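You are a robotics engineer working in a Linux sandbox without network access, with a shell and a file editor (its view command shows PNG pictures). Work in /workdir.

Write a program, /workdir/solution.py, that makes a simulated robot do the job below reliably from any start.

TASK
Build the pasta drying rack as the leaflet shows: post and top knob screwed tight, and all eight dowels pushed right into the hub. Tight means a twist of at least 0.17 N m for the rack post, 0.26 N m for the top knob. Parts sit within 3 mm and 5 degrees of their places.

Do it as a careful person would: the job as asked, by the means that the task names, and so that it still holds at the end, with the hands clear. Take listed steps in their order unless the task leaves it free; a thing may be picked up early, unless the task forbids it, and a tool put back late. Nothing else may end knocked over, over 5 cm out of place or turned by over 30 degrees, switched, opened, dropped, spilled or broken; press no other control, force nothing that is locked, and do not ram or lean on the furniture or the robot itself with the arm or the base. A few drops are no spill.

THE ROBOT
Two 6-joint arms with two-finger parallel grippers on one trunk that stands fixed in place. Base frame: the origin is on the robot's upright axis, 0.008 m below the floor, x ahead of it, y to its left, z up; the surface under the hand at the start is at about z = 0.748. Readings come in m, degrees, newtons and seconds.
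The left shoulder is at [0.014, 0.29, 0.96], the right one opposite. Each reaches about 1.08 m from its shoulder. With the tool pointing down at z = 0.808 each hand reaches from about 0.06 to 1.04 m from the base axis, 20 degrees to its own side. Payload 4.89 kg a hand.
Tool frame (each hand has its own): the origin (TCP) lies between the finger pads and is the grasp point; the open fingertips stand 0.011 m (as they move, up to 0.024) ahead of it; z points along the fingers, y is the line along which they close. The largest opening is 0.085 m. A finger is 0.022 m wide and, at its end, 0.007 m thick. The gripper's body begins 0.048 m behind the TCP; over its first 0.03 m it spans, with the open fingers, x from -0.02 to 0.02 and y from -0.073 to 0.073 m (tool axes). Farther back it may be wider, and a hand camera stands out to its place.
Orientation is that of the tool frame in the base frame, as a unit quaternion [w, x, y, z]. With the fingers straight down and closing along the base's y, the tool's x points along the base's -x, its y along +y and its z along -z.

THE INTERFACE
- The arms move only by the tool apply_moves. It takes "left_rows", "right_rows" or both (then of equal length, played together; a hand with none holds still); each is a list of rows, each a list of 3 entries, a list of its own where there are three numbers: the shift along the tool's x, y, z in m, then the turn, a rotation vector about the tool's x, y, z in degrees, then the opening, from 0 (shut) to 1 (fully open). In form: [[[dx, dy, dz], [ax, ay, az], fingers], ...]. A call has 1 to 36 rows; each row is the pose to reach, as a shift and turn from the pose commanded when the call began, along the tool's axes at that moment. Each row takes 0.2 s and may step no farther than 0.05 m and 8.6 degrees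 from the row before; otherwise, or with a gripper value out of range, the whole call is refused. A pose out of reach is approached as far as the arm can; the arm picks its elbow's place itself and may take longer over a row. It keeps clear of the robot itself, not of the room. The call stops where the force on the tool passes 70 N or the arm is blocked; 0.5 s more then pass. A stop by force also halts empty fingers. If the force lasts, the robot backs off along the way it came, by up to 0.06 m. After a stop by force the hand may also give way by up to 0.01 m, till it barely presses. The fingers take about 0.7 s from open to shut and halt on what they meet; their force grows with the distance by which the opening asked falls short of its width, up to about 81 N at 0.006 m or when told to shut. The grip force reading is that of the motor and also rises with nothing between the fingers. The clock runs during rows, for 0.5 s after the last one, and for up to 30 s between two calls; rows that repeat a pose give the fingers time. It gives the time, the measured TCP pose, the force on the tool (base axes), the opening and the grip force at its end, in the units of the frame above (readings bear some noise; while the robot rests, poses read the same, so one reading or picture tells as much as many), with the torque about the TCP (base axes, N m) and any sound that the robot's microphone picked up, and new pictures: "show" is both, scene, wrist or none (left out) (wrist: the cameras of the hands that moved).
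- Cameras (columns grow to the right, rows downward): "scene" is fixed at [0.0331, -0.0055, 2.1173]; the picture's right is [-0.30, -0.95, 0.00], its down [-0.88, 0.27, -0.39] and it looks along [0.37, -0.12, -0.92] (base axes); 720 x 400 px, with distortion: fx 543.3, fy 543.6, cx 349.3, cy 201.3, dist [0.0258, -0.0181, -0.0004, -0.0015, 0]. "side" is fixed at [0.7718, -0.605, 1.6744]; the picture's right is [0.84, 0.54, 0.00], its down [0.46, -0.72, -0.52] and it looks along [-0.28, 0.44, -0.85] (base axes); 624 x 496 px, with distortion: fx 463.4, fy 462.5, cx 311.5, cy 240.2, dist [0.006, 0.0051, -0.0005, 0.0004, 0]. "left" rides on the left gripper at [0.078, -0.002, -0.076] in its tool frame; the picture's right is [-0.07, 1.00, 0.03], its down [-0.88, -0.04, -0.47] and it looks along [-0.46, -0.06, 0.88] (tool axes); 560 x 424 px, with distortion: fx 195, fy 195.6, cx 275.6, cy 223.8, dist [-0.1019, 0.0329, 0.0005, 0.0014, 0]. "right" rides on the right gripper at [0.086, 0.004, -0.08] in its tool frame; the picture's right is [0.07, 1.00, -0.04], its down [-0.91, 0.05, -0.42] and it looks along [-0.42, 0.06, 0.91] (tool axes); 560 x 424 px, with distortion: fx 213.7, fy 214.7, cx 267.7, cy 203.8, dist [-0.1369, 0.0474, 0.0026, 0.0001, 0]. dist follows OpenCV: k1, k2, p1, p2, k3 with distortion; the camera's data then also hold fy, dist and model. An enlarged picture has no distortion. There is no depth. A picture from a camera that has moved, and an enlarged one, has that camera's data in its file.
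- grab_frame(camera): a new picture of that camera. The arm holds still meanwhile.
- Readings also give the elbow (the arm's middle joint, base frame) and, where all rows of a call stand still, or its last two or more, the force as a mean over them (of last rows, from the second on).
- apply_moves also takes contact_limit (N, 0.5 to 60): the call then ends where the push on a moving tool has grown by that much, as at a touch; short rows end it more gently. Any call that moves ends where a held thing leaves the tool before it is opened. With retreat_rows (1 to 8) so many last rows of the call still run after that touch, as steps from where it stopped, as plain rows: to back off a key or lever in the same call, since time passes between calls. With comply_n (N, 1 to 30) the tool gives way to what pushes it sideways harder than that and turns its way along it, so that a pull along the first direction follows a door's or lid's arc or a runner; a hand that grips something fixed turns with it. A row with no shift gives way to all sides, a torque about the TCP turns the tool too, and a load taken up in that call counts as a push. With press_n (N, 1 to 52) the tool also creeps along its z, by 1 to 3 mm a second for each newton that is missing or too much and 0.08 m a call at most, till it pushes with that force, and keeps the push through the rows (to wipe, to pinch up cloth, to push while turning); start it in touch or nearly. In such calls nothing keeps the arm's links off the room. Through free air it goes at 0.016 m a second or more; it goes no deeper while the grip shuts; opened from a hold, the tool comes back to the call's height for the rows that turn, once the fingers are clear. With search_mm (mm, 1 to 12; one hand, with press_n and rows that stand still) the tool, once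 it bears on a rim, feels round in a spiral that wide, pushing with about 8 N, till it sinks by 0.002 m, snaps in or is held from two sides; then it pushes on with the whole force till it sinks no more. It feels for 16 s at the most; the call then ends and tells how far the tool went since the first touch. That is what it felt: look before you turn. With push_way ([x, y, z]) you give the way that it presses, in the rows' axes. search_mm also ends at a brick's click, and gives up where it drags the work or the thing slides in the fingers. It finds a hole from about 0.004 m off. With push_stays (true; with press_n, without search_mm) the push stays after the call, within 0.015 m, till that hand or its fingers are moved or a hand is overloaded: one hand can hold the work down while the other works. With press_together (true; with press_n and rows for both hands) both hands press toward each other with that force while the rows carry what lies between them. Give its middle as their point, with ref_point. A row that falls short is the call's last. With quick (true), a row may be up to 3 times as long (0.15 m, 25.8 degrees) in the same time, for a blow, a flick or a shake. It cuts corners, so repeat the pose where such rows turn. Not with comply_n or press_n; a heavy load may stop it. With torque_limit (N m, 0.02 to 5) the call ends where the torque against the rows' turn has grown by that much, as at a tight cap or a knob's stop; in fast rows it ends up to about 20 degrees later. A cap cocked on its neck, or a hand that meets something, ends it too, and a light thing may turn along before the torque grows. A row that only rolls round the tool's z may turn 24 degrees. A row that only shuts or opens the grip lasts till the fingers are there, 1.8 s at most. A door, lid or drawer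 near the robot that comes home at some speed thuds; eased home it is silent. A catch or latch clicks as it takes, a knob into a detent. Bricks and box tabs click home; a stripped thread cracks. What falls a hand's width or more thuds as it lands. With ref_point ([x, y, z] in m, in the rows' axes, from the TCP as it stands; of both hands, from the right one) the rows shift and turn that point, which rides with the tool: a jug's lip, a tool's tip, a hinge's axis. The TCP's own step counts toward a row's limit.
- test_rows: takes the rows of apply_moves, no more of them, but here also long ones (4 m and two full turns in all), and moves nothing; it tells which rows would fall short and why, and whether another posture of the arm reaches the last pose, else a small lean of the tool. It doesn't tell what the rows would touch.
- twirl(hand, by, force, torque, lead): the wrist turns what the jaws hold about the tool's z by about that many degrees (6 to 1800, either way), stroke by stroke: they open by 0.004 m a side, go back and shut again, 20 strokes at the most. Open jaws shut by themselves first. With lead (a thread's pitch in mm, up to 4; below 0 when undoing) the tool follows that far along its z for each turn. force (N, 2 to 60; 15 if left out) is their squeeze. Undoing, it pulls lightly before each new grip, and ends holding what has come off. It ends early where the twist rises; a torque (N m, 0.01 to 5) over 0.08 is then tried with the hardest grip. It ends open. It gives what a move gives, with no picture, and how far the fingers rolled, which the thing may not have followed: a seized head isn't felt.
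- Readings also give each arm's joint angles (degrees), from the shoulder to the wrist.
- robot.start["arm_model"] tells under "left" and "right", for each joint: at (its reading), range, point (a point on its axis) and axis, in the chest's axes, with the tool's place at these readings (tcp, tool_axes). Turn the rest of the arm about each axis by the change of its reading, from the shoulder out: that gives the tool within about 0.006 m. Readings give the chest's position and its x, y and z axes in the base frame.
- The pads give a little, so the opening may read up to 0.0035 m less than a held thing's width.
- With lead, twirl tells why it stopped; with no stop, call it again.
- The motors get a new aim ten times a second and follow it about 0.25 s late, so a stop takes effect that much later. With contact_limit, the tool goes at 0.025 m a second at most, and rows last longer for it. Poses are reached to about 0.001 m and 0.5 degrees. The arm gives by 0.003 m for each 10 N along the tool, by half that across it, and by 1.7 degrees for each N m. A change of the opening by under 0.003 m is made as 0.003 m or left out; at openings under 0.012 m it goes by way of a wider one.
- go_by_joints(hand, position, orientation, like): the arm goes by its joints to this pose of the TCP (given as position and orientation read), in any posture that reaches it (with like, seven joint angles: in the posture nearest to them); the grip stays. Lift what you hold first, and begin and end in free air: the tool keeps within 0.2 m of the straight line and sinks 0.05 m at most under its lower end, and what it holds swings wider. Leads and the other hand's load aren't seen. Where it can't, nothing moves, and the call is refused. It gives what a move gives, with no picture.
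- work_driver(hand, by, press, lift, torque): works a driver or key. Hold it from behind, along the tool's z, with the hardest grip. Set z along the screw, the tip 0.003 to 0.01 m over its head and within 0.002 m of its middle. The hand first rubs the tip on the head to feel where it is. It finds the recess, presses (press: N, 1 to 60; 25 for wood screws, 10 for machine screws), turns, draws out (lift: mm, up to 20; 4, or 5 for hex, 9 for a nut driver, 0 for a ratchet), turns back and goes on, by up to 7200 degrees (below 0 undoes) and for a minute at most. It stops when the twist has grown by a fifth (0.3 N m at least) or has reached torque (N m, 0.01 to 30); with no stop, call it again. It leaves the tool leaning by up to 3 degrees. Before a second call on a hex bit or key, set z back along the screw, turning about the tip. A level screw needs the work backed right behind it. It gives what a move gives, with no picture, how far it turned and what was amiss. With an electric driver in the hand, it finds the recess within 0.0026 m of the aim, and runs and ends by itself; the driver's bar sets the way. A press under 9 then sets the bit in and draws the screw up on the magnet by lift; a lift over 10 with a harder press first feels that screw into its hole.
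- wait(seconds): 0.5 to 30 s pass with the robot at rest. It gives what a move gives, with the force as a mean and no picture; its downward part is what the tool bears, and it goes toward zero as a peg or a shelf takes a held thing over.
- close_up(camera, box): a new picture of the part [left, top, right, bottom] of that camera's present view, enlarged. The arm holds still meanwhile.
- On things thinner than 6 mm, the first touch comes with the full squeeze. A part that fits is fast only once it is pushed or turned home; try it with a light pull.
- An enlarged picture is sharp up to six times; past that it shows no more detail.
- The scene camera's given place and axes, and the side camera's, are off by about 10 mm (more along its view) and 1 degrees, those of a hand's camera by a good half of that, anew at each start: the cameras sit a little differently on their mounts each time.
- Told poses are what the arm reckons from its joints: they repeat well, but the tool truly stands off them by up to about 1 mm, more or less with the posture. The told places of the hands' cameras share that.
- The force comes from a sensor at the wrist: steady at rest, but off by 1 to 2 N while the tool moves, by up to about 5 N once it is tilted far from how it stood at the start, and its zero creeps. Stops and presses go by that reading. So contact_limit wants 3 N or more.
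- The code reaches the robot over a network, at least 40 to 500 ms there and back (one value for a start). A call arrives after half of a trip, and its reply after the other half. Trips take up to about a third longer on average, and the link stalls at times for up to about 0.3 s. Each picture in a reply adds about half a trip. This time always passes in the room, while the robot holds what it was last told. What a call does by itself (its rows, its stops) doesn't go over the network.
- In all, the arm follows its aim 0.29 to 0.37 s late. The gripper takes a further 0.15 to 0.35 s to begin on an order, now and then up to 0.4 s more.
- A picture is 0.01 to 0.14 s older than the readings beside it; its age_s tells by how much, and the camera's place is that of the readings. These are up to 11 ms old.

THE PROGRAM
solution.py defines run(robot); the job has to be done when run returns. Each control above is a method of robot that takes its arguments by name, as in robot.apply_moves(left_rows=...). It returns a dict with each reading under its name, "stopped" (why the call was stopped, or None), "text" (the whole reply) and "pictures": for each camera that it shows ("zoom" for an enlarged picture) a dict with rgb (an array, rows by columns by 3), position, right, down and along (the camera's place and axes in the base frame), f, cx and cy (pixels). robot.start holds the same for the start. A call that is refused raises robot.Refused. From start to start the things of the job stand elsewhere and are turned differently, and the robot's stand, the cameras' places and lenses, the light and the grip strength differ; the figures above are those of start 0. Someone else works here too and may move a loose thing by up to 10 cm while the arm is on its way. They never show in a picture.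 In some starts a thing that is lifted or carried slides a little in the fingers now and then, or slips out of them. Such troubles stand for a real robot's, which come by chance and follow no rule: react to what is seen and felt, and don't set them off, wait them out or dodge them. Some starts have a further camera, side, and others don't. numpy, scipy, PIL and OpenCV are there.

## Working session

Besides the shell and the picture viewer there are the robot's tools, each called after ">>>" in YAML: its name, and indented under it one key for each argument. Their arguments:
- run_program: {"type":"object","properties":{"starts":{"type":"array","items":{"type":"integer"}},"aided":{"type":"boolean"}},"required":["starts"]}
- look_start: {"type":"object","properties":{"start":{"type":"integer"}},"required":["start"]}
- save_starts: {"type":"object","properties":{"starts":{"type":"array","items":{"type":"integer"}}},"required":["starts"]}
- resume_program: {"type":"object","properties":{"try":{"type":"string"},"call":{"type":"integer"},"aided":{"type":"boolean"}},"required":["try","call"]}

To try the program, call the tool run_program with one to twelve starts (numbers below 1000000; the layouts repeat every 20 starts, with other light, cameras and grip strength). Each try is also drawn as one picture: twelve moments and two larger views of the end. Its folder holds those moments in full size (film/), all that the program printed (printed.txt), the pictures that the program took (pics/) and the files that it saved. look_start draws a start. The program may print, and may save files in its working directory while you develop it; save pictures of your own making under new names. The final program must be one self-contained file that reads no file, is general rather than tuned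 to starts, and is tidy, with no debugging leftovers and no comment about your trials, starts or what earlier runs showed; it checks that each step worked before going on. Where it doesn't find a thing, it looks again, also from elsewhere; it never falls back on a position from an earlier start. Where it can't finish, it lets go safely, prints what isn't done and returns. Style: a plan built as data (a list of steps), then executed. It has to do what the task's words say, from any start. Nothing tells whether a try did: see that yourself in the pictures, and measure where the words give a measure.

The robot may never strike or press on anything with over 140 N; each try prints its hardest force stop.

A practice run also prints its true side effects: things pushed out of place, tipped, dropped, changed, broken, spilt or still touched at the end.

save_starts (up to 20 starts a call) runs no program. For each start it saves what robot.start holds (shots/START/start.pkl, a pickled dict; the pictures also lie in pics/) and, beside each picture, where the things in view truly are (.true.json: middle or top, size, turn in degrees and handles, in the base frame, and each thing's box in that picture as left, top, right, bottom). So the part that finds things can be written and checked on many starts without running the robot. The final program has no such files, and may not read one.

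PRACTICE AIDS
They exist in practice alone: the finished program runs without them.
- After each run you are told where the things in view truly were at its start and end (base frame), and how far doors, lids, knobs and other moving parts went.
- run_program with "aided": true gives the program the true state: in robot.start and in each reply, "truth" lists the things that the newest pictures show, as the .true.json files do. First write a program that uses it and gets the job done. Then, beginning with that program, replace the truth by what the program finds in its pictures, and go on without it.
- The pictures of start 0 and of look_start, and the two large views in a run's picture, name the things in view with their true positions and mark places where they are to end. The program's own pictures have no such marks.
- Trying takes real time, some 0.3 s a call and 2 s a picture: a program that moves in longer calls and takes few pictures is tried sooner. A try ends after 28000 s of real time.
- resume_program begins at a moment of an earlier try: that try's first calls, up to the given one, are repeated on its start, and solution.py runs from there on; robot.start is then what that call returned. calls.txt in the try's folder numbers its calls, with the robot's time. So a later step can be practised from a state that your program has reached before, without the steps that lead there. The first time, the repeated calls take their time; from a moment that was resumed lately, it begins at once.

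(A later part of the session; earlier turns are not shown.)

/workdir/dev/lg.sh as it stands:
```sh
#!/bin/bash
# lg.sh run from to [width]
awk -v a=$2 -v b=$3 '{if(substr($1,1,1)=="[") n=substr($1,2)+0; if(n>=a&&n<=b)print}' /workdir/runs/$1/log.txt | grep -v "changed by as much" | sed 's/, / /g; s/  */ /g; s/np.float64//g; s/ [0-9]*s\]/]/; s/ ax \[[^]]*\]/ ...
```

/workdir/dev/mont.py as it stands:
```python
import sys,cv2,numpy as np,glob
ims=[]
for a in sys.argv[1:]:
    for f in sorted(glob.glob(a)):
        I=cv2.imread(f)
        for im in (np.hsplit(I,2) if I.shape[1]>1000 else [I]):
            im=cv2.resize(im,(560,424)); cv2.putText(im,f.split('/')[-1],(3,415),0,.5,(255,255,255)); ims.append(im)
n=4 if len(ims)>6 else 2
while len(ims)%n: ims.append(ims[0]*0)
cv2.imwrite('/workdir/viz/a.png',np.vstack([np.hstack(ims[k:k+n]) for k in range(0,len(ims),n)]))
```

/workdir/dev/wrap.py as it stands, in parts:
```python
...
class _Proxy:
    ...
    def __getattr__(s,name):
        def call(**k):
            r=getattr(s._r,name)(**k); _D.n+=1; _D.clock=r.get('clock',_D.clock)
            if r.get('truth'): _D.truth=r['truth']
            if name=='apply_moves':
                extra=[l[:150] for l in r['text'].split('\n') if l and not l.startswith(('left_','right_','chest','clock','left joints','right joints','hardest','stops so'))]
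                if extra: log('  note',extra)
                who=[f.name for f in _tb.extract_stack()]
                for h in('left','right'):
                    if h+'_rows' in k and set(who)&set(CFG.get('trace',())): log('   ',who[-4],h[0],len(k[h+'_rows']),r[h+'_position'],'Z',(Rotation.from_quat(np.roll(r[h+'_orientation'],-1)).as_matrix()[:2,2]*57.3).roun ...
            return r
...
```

```bash
cd /workdir && python3 dev/sum.py 043 1 | cut -c1-260
```

```text
120 s1.08 turned 1270 T 0.44 fr 4/10 nothome 281:7.8/25.8 n10 maxcost 0.9 routes  sup rach0.70 locd0.71 load0.50
    out [-0.8, -0.3, -0.1, -0.2, -0.3, -0.2, -0.3] dz [-2.3, -3.3, -4.3, -3.3, -3.3, -3.3, -3.3]
122 s0.98 turned 1270,2700 T 0.41,0.42,0.67 fr 13/21 nothome  n8 maxcost 0.8 routes  sup 
    out [-0.3, -0.6, -0.8, -0.1, 0.1, 0.6, 0.6, 0.4] dz [-2.1, -1.1, -1.1, -0.1, -2.1, -0.1, -3.1, -0.1]
     [133 264s]   note ['stopped in row 6 (right hand): the held thing left the tool; the commanded pose is now the measured one']
     [158 320s]   note ['stopped in row 4 (left hand): the held thing left the tool; the commanded pose is now the measured one']
124 s1.03 turned 1210,2020 T 0.44,0.43,0.65 fr 19/26 nothome 193:31.1/25.2 257:28.5/24.4 324:30.9/24.5 391:30.4/24.5 468:30.7/24.9 535:28.8/24.6 600:30.8/24.8 664:30.6/25.2 n16 maxcost 0.9 routes 15:5.98 17:6.12 28:19.81 30:19.81 sup 
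    out [-0.9, -0.3, 0.2, 0.3, 0.2, -0.5, -0.9, -0.5] dz [-1.7, 0.3, -2.7, -0.7, -2.7, -0.7, -1.7, 1.3]
     [130 325s]   note ['the left tool went since the first touch: [-0.0001, -0.0002, -0.0008]']
126 s0.95 turned 1540,1990 T 0.23,0.49,0.22,0.68 fr 18/32 nothome  n8 maxcost 0.8 routes  sup 
    out [-0.3, -0.8, -0.3, 0.2, 0.2, 0.2, -0.7, -0.8] dz [-0.4, -1.4, -0.4, -1.4, -0.4, -2.4, -0.4, -1.4]
127 s0.93 turned 1270,1910 T 0.50,0.49 fr 34/48 nothome  n8 maxcost 0.8 routes  sup 
    out [-0.3, 1.7, 2.4, -0.2, 1.0, 0.1, 0.5, 2.7] dz [1.5, -0.5, -1.5, 0.5, 1.5, 0.5, 2.5, -2.5]
128 s0.99 turned 1520,1980 T 0.53,0.39,0.73 fr 31/45 nothome 209:29.7/23.7 342:29.7/24.1 422:29.5/24.2 558:30.8/23.9 680:30.7/24.2 n13 maxcost 0.9 routes  sup 
    out [-0.7, -0.5, -0.3, 0.3, -0.1, -0.5, -0.5, -1.1] dz [-3.0, -1.0, -1.0, -0.0, -1.0, -0.0, -2.0, -2.0]
129 s0.95 turned 1500,2330 T 0.44,0.48 fr 7/11 nothome  n8 maxcost 0.9 routes  sup 
    out [-0.5, -0.4, -0.6, -0.4, 0.4, 0.4, 0.5, -0.3] dz [-1.3, 0.7, -1.3, -1.3, -2.3, -0.3, -2.3, -0.3]
130 s0.94 turned  T  nothome  n0 maxcost 0.2 routes  sup locp0.62 racf0.67
    out [] dz []
     [77 180s]   note ['the left tool went since the first touch: [-0.0044, 0.0019, -0.0262]', 'stopped in row 2 (left hand): it sank and bears again, or is held from two side
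     [86 193s]   note ['the left forearm leant on something, up to 68 N', 'hardest press of base, trunk or arm so far: 59 N', 'stops so far: 1', 'stopped in row 6 (left hand):
     [87 197s]   note ['hardest press of base, trunk or arm so far: 59 N', 'stops so far: 1']
     [88 205s]   note ['hardest press of base, trunk or arm so far: 59 N', 'stops so far: 1']
     [89 207s]   note ['hardest press of base, trunk or arm so far: 59 N', 'stops so far: 1']
     [91 213s]   note ['hardest press of base, trunk or arm so far: 59 N', 'stops so far: 1']
     [92 215s]   note ['hardest press of base, trunk or arm so far: 59 N', 'stops so far: 1']
     [93 219s]   note ['hardest press of base, trunk or arm so far: 59 N', 'stops so far: 1']
     [96 223s]   note ['hardest press of base, trunk or arm so far: 59 N', 'stops so far: 1']
     [98 226s]   note ['hardest press of base, trunk or arm so far: 59 N', 'stops so far: 1']
     [99 229s]   note ['hardest press of base, trunk or arm so far: 59 N', 'stops so far: 1']
     [101 233s]   note ['hardest press of base, trunk or arm so far: 59 N', 'stops so far: 1']
     [102 246s]   note ['hardest press of base, trunk or arm so far: 59 N', 'stops so far: 1']
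     [105 250s]   note ['hardest press of base, trunk or arm so far: 59 N', 'stops so far: 1']
     [107 258s]   note ['hardest press of base, trunk or arm so far: 59 N', 'stops so far: 1']
     [108 262s]   note ['hardest press of base, trunk or arm so far: 59 N', 'stops so far: 1']
     [110 264s]   note ['hardest press of base, trunk or arm so far: 59 N', 'stops so far: 1']
     [111 267s]   note ['hardest press of base, trunk or arm so far: 59 N', 'stops so far: 1']
     [112 269s]   note ['hardest press of base, trunk or arm so far: 59 N', 'stops so far: 1']
     [113 271s]   note ['hardest press of base, trunk or arm so far: 59 N', 'stops so far: 1']
     [114 279s]   note ['hardest press of base, trunk or arm so far: 59 N', 'stops so far: 1']
     [115 280s]   note ['hardest press of base, trunk or arm so far: 59 N', 'stops so far: 1']
     [118 283s]   note ['hardest press of base, trunk or arm so far: 59 N', 'stops so far: 1']
     [119 284s]   note ['hardest press of base, trunk or arm so far: 59 N', 'stops so far: 1']
     [120 285s]   note ['hardest press of base, trunk or arm so far: 59 N', 'stops so far: 1']
     [121 286s]   note ['hardest press of base, trunk or arm so far: 59 N', 'stops so far: 1']
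     [123 291s]   note ['hardest press of base, trunk or arm so far: 59 N', 'stops so far: 1']
     [124 293s]   note ['hardest press of base, trunk or arm so far: 59 N', 'stops so far: 1']
     [126 298s]   note ['hardest press of base, trunk or arm so far: 59 N', 'stops so far: 1']
     [127 302s]   note ['hardest press of base, trunk or arm so far: 59 N', 'stops so far: 1']
     [129 303s]   note ['hardest press of base, trunk or arm so far: 59 N', 'stops so far: 1']
     [130 305s]   note ['hardest press of base, trunk or arm so far: 59 N', 'stops so far: 1']
     [131 310s]   note ['hardest press of base, trunk or arm so far: 59 N', 'stops so far: 1']
     [134 313s]   note ['hardest press of base, trunk or arm so far: 59 N', 'stops so far: 1']
     [136 316s]   note ['hardest press of base, trunk or arm so far: 59 N', 'stops so far: 1']
     [137 319s]   note ['hardest press of base, trunk or arm so far: 59 N', 'stops so far: 1']
     [139 322s]   note ['hardest press of base, trunk or arm so far: 59 N', 'stops so far: 1']
     [141 332s]   note ['hardest press of base, trunk or arm so far: 59 N', 'stops so far: 1']
     [143 333s]   note ['hardest press of base, trunk or arm so far: 59 N', 'stops so far: 1']
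     [144 335s]   note ['hardest press of base, trunk or arm so far: 59 N', 'stops so far: 1']
     [145 339s]   note ['hardest press of base, trunk or arm so far: 59 N', 'stops so far: 1']
     [148 342s]   note ['hardest press of base, trunk or arm so far: 59 N', 'stops so far: 1']
     [150 346s]   note ['hardest press of base, trunk or arm so far: 59 N', 'stops so far: 1']
     [151 349s]   note ['hardest press of base, trunk or arm so far: 59 N', 'stops so far: 1']
     [153 352s]   note ['hardest press of base, trunk or arm so far: 59 N', 'stops so far: 1']
     [155 363s]   note ['hardest press of base, trunk or arm so far: 59 N', 'stops so far: 1']
     [157 364s]   note ['hardest press of base, trunk or arm so far: 59 N', 'stops so far: 1']
     [158 366s]   note ['hardest press of base, trunk or arm so far: 59 N', 'stops so far: 1']
     [159 370s]   note ['hardest press of base, trunk or arm so far: 59 N', 'stops so far: 1']
     [162 373s]   note ['hardest press of base, trunk or arm so far: 59 N', 'stops so far: 1']
     [164 376s]   note ['hardest press of base, trunk or arm so far: 59 N', 'stops so far: 1']
     [165 379s]   note ['hardest press of base, trunk or arm so far: 59 N', 'stops so far: 1']
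     [167 382s]   note ['hardest press of base, trunk or arm so far: 59 N', 'stops so far: 1']
     [169 392s]   note ['hardest press of base, trunk or arm so far: 59 N', 'stops so far: 1']
     [171 393s]   note ['hardest press of base, trunk or arm so far: 59 N', 'stops so far: 1']
     [172 395s]   note ['hardest press of base, trunk or arm so far: 59 N', 'stops so far: 1']
     [173 399s]   note ['hardest press of base, trunk or arm so far: 59 N', 'stops so far: 1']
     [176 402s]   note ['hardest press of base, trunk or arm so far: 59 N', 'stops so far: 1']
     [178 406s]   note ['hardest press of base, trunk or arm so far: 59 N', 'stops so far: 1']
     [179 409s]   note ['hardest press of base, trunk or arm so far: 59 N', 'stops so far: 1']
     [181 412s]   note ['hardest press of base, trunk or arm so far: 59 N', 'stops so far: 1']
     [183 422s]   note ['hardest press of base, trunk or arm so far: 59 N', 'stops so far: 1']
     [185 424s]   note ['hardest press of base, trunk or arm so far: 59 N', 'stops so far: 1']
     [186 426s]   note ['hardest press of base, trunk or arm so far: 59 N', 'stops so far: 1']
     [187 430s]   note ['hardest press of base, trunk or arm so far: 59 N', 'stops so far: 1']
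     [190 433s]   note ['hardest press of base, trunk or arm so far: 59 N', 'stops so far: 1']
     [192 436s]   note ['hardest press of base, trunk or arm so far: 59 N', 'stops so far: 1']
     [193 439s]   note ['hardest press of base, trunk or arm so far: 59 N', 'stops so far: 1']
     [195 442s]   note ['hardest press of base, trunk or arm so far: 59 N', 'stops so far: 1']
     [197 452s]   note ['hardest press of base, trunk or arm so far: 59 N', 'stops so far: 1']
     [199 454s]   note ['hardest press of base, trunk or arm so far: 59 N', 'stops so far: 1']
     [200 455s]   note ['hardest press of base, trunk or arm so far: 59 N', 'stops so far: 1']
     [201 459s]   note ['hardest press of base, trunk or arm so far: 59 N', 'stops so far: 1']
     [204 463s]   note ['hardest press of base, trunk or arm so far: 59 N', 'stops so far: 1']
     [206 466s]   note ['hardest press of base, trunk or arm so far: 59 N', 'stops so far: 1']
     [207 469s]   note ['hardest press of base, trunk or arm so far: 59 N', 'stops so far: 1']
     [209 473s]   note ['hardest press of base, trunk or arm so far: 59 N', 'stops so far: 1']
     [211 483s]   note ['hardest press of base, trunk or arm so far: 59 N', 'stops so far: 1']
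     [213 484s]   note ['hardest press of base, trunk or arm so far: 59 N', 'stops so far: 1']
     [214 486s]   note ['hardest press of base, trunk or arm so far: 59 N', 'stops so far: 1']
     [215 490s]   note ['hardest press of base, trunk or arm so far: 59 N', 'stops so far: 1']
132 s0.96 turned 1620,2230 T 0.63,0.73 fr 6/12 nothome  n11 maxcost 0.9 routes  sup 
    out [-0.7, -0.1, -0.2, -0.1, -0.2, -0.1, -0.2, -0.1] dz [0.7, -1.3, -0.3, -0.3, 0.7, -1.3, 0.7, -1.3]
133 s1.04 turned 1250,2430 T 0.41,0.40,0.58 fr 10/18 nothome  n8 maxcost 0.9 routes  sup rach0.67
    out [0.3, 0.4, 0.3, -0.3, -0.7, -0.3, -0.7, -0.3] dz [-0.6, -1.6, -0.6, -1.6, -0.6, -1.6, 0.4, -1.6]
134 s1.01 turned 1290,2480 T 0.44,0.42,0.71 fr 10/21 nothome  n8 maxcost 0.9 routes  sup 
    out [-0.1, 0.3, 0.6, 0.3, -0.1, -0.7, -0.1, -0.7] dz [-0.9, -0.9, -0.9, -0.9, 0.1, -0.9, -0.9, -1.9]
136 s1.03 turned 1270,2610 T 0.56,0.78 fr 14/18 nothome  n8 maxcost 2.5 routes  sup 
    out [0.1, 0.1, 0.1, -0.9, 0.1, 0.2, 0.1, 0.1] dz [-1.7, -1.7, -1.7, -1.7, -0.7, -2.7, 0.3, -1.7]
```

```bash
cd /workdir && sed -i "s/if 'changed by as much' not in l:/if 'changed by as much' not in l and \"note ['hardest\" not in l:/" dev/sum.py && sed -i "s/'left joints','right joints'/'left joints','right joints','hardest','stops so'/" dev/wrap.py && dev/lg.sh 043_start130 50 104 250 | grep -v "note \['hardest"; python3 dev/mont.py $(ls runs/043_start130/fits/0[5-8]* | tail -n +2)
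```

```text
[52] locate knob at [540 160 753] sup 1.00 err [0.4 0.1 0.9] tilt 0 1
[52] == STEP 2 stand the post on the foot's stud real 165
[58] locate post at [582 -31 769] sup 0.70 err [-9.5 31.7 2. ] tilt 90 2
[58] grasp cost 0.19 left z [0.17 -0.54 -0.83]
[67] fetched left w 0.0281 in_hand [70.002 0. 56.963] [-0.819 0. -0.574]
[70] load post at [730 24 922] sup 0.80 err [3.3 -1.2 46.9] tilt 178 in_hand [71.305 -0.441 51.611] [-0.845 0.003 -0.534]
[71] rack left foot at [794 -15 751] sup 1.00 err [-1.2 -0.6 0.2] tilt 0 yaw 0.0
[77] note ['the left tool went since the first touch: [-0.0044 0.0019 -0.0262]' 'stopped in row 2 (left hand): it sank and bears again or is held from two sides; the commanded pose is now the measured one']
[81] holds_fast False
[84] load post at [742 17 898] sup 0.97 err [15.7 -9.1 24.1] tilt 143 in_hand [100.709 -0.289 -2.881] [-0.997 0.003 0.082]
[85] rack left foot at [800 -14 755] sup 0.67 err [-5.3 5.7 3.7] tilt 0 yaw 0.0
[86] note ['the left forearm leant on something up to 68 N' 'hardest press of base trunk or arm so far: 59 N' 'stops so far: 1' 'stopped in row 6 (left hand): the arm was blocked (forearm on something outside); the commanded pose is now the measured 
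[86] PRINT Trying to stand the post on the foot's stud: the left hand was stopped on its way
[101] spots {'hub': [(646 90)] 'post': [(596 -70)] 'dowel': [(638 330) (650 368) (858 -264) (658 408) (622 292) (858 -304) (852 -344) (856 -386)] 'knob': [(538 160)]}
[101] == STEP 2 stand the post on the foot's stud real 273
```

View /workdir/viz/a.png

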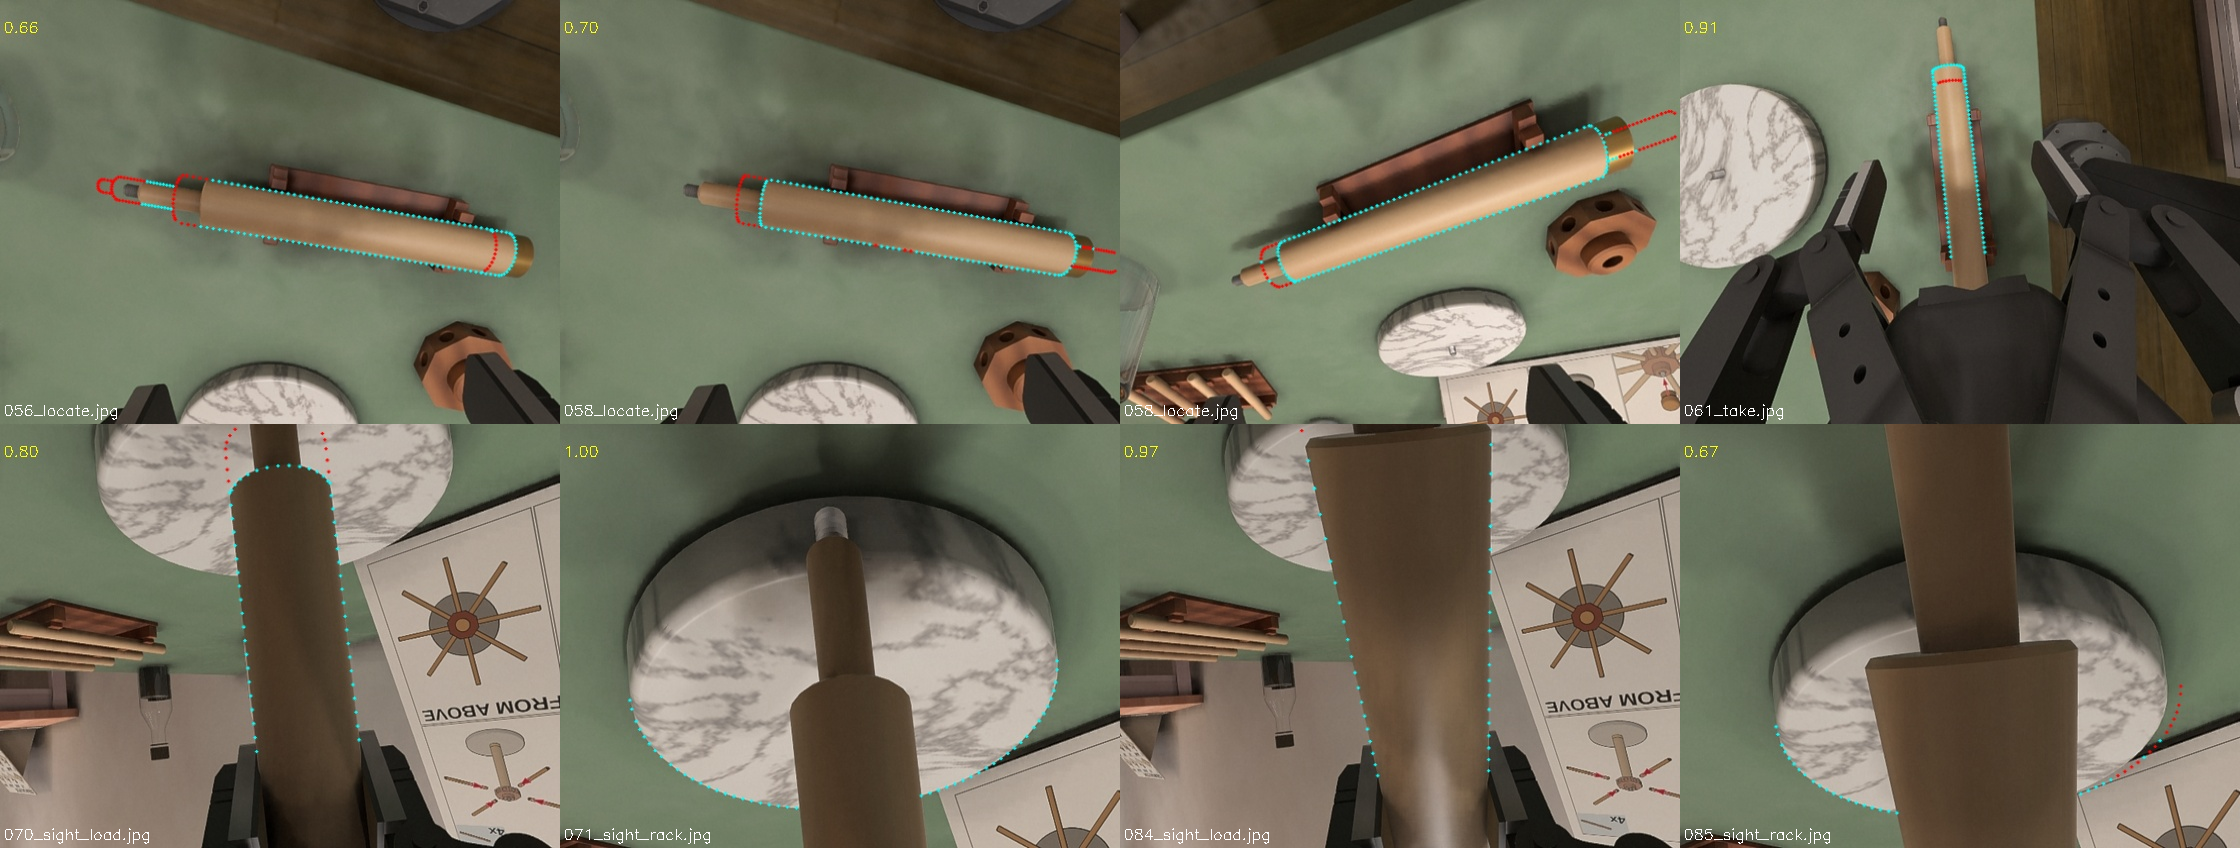

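```bash
cd /workdir && grep -n "load dowel\|PRINT\|locate dowel\|team\|STEP" runs/043_start120/log.txt | sed 's/  */ /g; s/ax \[[^]]*\]//; s/true yaw [-0-9.]*//; s/^[0-9]*://; s/ [0-9]*s\]/]/' | cut -c1-170 | sed -n '6,100p' | grep -v STEP
```

```text
[155] team way 40 offset [-0.815 0.357 -0.023]
[161] locate dowel at [ 466 -482 772]  sup 1.00 err [-0.3 0.8 -1.5]  tilt 90 1
[173] load dowel at [ 548 -289 1022]  sup 0.94 err [-0.2 0.9 -0.5]  tilt 91 in_hand [-98.755 -0.049 62.266] [ 0.911 0.003 -0.413]
[188] load dowel at [ 580 -263 1023]  sup 0.88 err [-0.2 1.2 -0.3]  tilt 90 in_hand [-99.264 0.083 61.779] [ 0.915 0.002 -0.404]
[203] locate dowel at [ 457 -437 772]  sup 1.00 err [-1.2 0.6 -1.6]  tilt 90 1
[217] load dowel at [ 547 -290 1022]  sup 0.86 err [-0.7 1. -0.2]  tilt 91 in_hand [-91.673 0.486 76.573] [ 0.839 -0. -0.544]
[234] load dowel at [ 580 -263 1022]  sup 0.85 err [-0.2 0.7 -0.5]  tilt 90 in_hand [-92.057 0.098 76.136] [ 0.843 -0.001 -0.538]
[255] locate dowel at [ 509 -439 769]  sup 0.71 err [ 70.5 -44.7 -4.6]  tilt 90 2
[266] load dowel at [ 544 -291 1016]  sup 0.56 err [ 14.8 86.6 -15.8]  tilt 90 in_hand [-92.155 1.944 67.32 ] [ 0.911 -0.003 -0.413]
[269] load dowel at [ 553 -284 1026]  sup 0.56 err [-85.6 2.6 -14.4]  tilt 90 in_hand [-100.238 3.072 68.484] [ 0.905 -0.011 -0.425]
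[272] load dowel at [ 548 -289 1021]  sup 0.55 err [-85.6 4.1 -15.6]  tilt 90 in_hand [-101.279 4.058 68.999] [ 0.908 -0.017 -0.418]
[283] load dowel at [ 558 -280 1023]  sup 0.62 err [ 15.4 87.5 -14.5]  tilt 90 in_hand [-94.037 5.443 63.568] [ 0.919 -0.024 -0.394]
[288] load dowel at [ 545 -292 1022]  sup 0.59 err [ 13.4 84.8 -15.6]  tilt 89 in_hand [-90.521 5.225 63.123] [ 0.917 -0.025 -0.399]
[291] PRINT Trying to push dowel 3 into the hub: the dowel cannot be made out in the fingers
[316] team way 41 offset [-0.92 0.334 0.001]
[328] locate dowel at [ 510 -446 769]  sup 0.73 err [ 67.9 -45.9 -4.8]  tilt 90 2
[342] PRINT Trying to push dowel 3 into the hub: the dowel cannot be made out in the fingers
[367] team way 41 offset [-0.898 0.529 -0.06 ]
[376] locate dowel at [ 484 -532 773]  sup 1.00 err [-0.2 0.9 -0.6]  tilt 90 2
[387] load dowel at [ 547 -288 1022]  sup 0.91 err [-0.6 0.9 0.1]  tilt 89 in_hand [-98.562 0.274 62.586] [ 0.907 0.001 -0.421]
[403] load dowel at [ 579 -262 1023]  sup 0.83 err [ 0. 0.8 -0.3]  tilt 90 in_hand [-99.515 0.482 62.137] [ 0.913 0.001 -0.408]
[430] locate dowel at [ 512 -445 769]  sup 0.77 err [ 67.8 -46.4 -4.5]  tilt 90 2
[432] PRINT Trying to push dowel 4 into the hub: the dowel has moved
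[456] team way -56 offset [ 1.056 -0.904 -0.616]
[470] locate dowel at [595 192 773]  sup 1.00 err [ 0. 0.5 -0.5]  tilt 90 2
[481] load dowel at [ 576 -76 1022]  sup 0.96 err [ 0.2 -0.2 -0.6]  tilt 90 in_hand [-98.705 0.157 62.097] [ 0.908 -0.002 -0.419]
[498] load dowel at [ 600 -111 1023]  sup 0.89 err [ 1.1 -0.5 -0.9]  tilt 90 in_hand [-98.864 -0.105 62.077] [ 0.911 -0.004 -0.413]
[524] locate dowel at [559 165 774]  sup 1.00 err [ 0.6 0.8 -0.1]  tilt 90 2
[537] load dowel at [ 578 -76 1023]  sup 0.98 err [ 0.8 -0.3 -0.6]  tilt 89 in_hand [-98.526 -0.598 62.29 ] [ 0.91 0.005 -0.415]
[556] load dowel at [ 601 -110 1023]  sup 0.87 err [ 0.5 -1. -0.2]  tilt 90 in_hand [-98.846 -0.788 62.479] [ 0.912 0.005 -0.41 ]
[572] locate dowel at [627 230 774]  sup 1.00 err [-0.1 0.6 -0.2]  tilt 90 2
[586] load dowel at [ 578 -76 1020]  sup 0.99 err [ 1. -0.1 -0.9]  tilt 90 in_hand [-96.844 -0.296 64.744] [ 0.904 0.001 -0.428]
[604] load dowel at [ 602 -110 1022]  sup 0.90 err [ 0.5 -0.6 -0.5]  tilt 90 in_hand [-97.942 -0.153 63.406] [ 0.909 0.001 -0.416]
[619] locate dowel at [657 265 774]  sup 1.00 err [ 0.2 1.1 -0.3]  tilt 90 2
[632] load dowel at [ 579 -76 1022]  sup 0.96 err [ 0.6 -0.6 -0.1]  tilt 90 in_hand [-90.99 0.151 77.556] [ 0.841 -0.003 -0.541]
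[650] load dowel at [ 602 -109 1023]  sup 0.96 err [ 0.6 -0.4 -0.3]  tilt 90 in_hand [-91.961 0.122 75.921] [ 0.849 -0.001 -0.528]
[665] team way 41 offset [-0.95 0.693 -0.262]
[678] locate dowel at [ 514 -449 764]  sup 0.79 err [ 70.4 -49.8 -10.5]  tilt 90 2
[689] load dowel at [ 553 -290 1021]  sup 0.60 err [21.6 90.1 -8.4]  tilt 92 in_hand [-103.777 1.679 60.525] [ 0.944 -0.001 -0.33 ]
[692] load dowel at [ 550 -293 1024]  sup 0.65 err [ 19. 90.2 -10.3]  tilt 90 in_hand [-105.624 1.448 52.606] [ 0.968 0.001 -0.252]
[695] load dowel at [ 545 -298 1023]  sup 0.75 err [ 13.4 84.6 -11.9]  tilt 91 in_hand [-100.658 1.586 43.279] [ 0.985 0.001 -0.173]
[698] load dowel at [ 552 -292 1023]  sup 0.75 err [ 15.6 85.9 -11. ]  tilt 90 in_hand [-103.571 2.283 32.851] [ 0.998 -0.003 -0.066]
[698] PRINT Trying to push dowel 8 into the hub: the dowel cannot be lined up with its hole
[723] team way 41 offset [-1.1 0.432 -0.096]
[732] locate dowel at [ 514 -458 767]  sup 0.77 err [ 68. -55.1 -7.2]  tilt 90 2
[743] PRINT Trying to push dowel 8 into the hub: the dowel cannot be made out in the fingers
[770] team way 41 offset [-0.979 0.372 0.296]
[780] PRINT Trying to push dowel 8 into the hub: the dowel is not where it was seen
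[802] team way -56 offset [ 1.022 -0.857 -0.888]
[814] locate dowel at [646 174 768]  sup 0.79 err [ -29.7 268.4 -251.7]  tilt 92 2
[827] load dowel at [ 538 -73 1022]  sup 0.58 err [-91.6 24.1 2.8]  tilt 93 in_hand [-66.927 -1.093 67.497] [ 0.808 0.012 -0.588]
[830] load dowel at [ 565 -100 1014]  sup 0.59 err [-55.4 3.1 -3.9]  tilt 93 in_hand [-69.269 1.797 88.949] [ 0.746 0.003 -0.666]
[833] PRINT Trying to push dowel 8 into the hub: the dowel cannot be made out in the fingers
[858] team way 41 offset [-0.961 0.553 0.032]
[868] PRINT Trying to push dowel 8 into the hub: the dowel is not where it was seen
[890] team way 40 offset [-0.998 0.256 -0.133]
[898] locate dowel at [ 512 -457 773]  sup 0.79 err [ 66.8 -53.3 -1.1]  tilt 90 2
[909] load dowel at [ 557 -307 1019]  sup 0.57 err [ 5.4 85.3 -8.7]  tilt 92 in_hand [-98.418 1.087 55.521] [ 0.953 0.003 -0.302]
[912] load dowel at [ 561 -305 1025]  sup 0.68 err [ 5.3 84.6 -12.7]  tilt 91 in_hand [-101.174 -0.351 48.872] [ 0.973 0.014 -0.232]
[915] load dowel at [ 560 -305 1026]  sup 0.70 err [ 4. 85.6 -13.8]  tilt 92 in_hand [-103.872 1.046 39.85 ] [ 0.989 0.005 -0.149]
[918] load dowel at [ 560 -305 1026]  sup 0.63 err [ 4.6 85.9 -11.9]  tilt 91 in_hand [-105.867 2.043 29.67 ] [ 0.999 -0.003 -0.048]
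[918] PRINT Trying to push dowel 8 into the hub: the dowel cannot be lined up with its hole
[943] team way 40 offset [-0.582 0.697 -0.005]
[956] locate dowel at [ 511 -459 773]  sup 0.77 err [ 67.6 -53.5 -1.3]  tilt 90 2
[967] load dowel at [ 552 -292 1019]  sup 0.50 err [ 17.3 85.4 -10. ]  tilt 92 in_hand [-104.428 0.92 60.241] [ 0.948 0.001 -0.318]
[970] load dowel at [ 548 -295 1025]  sup 0.67 err [ 14.1 84.8 -10.7]  tilt 90 in_hand [-106.663 0.726 49.775] [ 0.975 0.006 -0.221]
[973] load dowel at [ 550 -294 1025]  sup 0.72 err [ 14.7 86.1 -12.2]  tilt 91 in_hand [-109.865 2.337 39.007] [ 0.994 -0.004 -0.113]
[976] load dowel at [ 550 -296 1026]  sup 0.71 err [ 14. 85.4 -12. ]  tilt 90 in_hand [-111.321 0.936 28.042] [ 1. 0.005 -0.027]
[976] PRINT Trying to push dowel 8 into the hub: the dowel cannot be lined up with its hole
[985] PRINT Not done: push dowel 8 into the hub; let go of the hub; start the top knob on its thread; screw the top knob tight; take the hands away
```

```bash
cd /workdir && grep "spots" runs/043_start120/log.txt | head -3 | cut -c1-250; F=runs/043_start120/fits; ls $F | sed -n '22,32p' | tr '\n' ' '; python3 dev/mont.py "$F/25[3-8]*" "$F/266*" "$F/814*"; python3 -c "
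import cv2;a=cv2.imread('viz/a.png');cv2.imwrite('viz/a.png',cv2.resize(a,None,fx=.75,fy=.75,interpolation=cv2.INTER_AREA))"
```

```text
[10 21s] spots {'hub': [(576, -6)], 'post': [(462, -78)], 'dowel': [(654, 268), (604, 186), (634, 222), (566, 160), (504, -520), (478, -28), (454, -376), (254, -600)], 'knob': [(824, 106)]}
[35 83s] spots {'hub': [(574, -18)], 'post': [(440, -34)], 'dowel': [(626, 230), (656, 264), (594, 194), (558, 166), (438, -394), (490, -530), (466, -484), (456, -440)], 'knob': [(632, -382)]}
[308 658s] spots {'hub': [], 'post': [], 'dowel': [(624, 230), (654, 264), (594, 192), (558, 164), (484, -546), (440, -400)], 'knob': [(626, -472)]}
173_sight_load.jpg 188_sight_load.jpg 199_sight_rack.jpg 203_locate.jpg 205_take.jpg 214_sight_rack.jpg 217_sight_load.jpg 234_sight_load.jpg 245_sight_rack.jpg 249_locate.jpg 253_locate.jpg 
```

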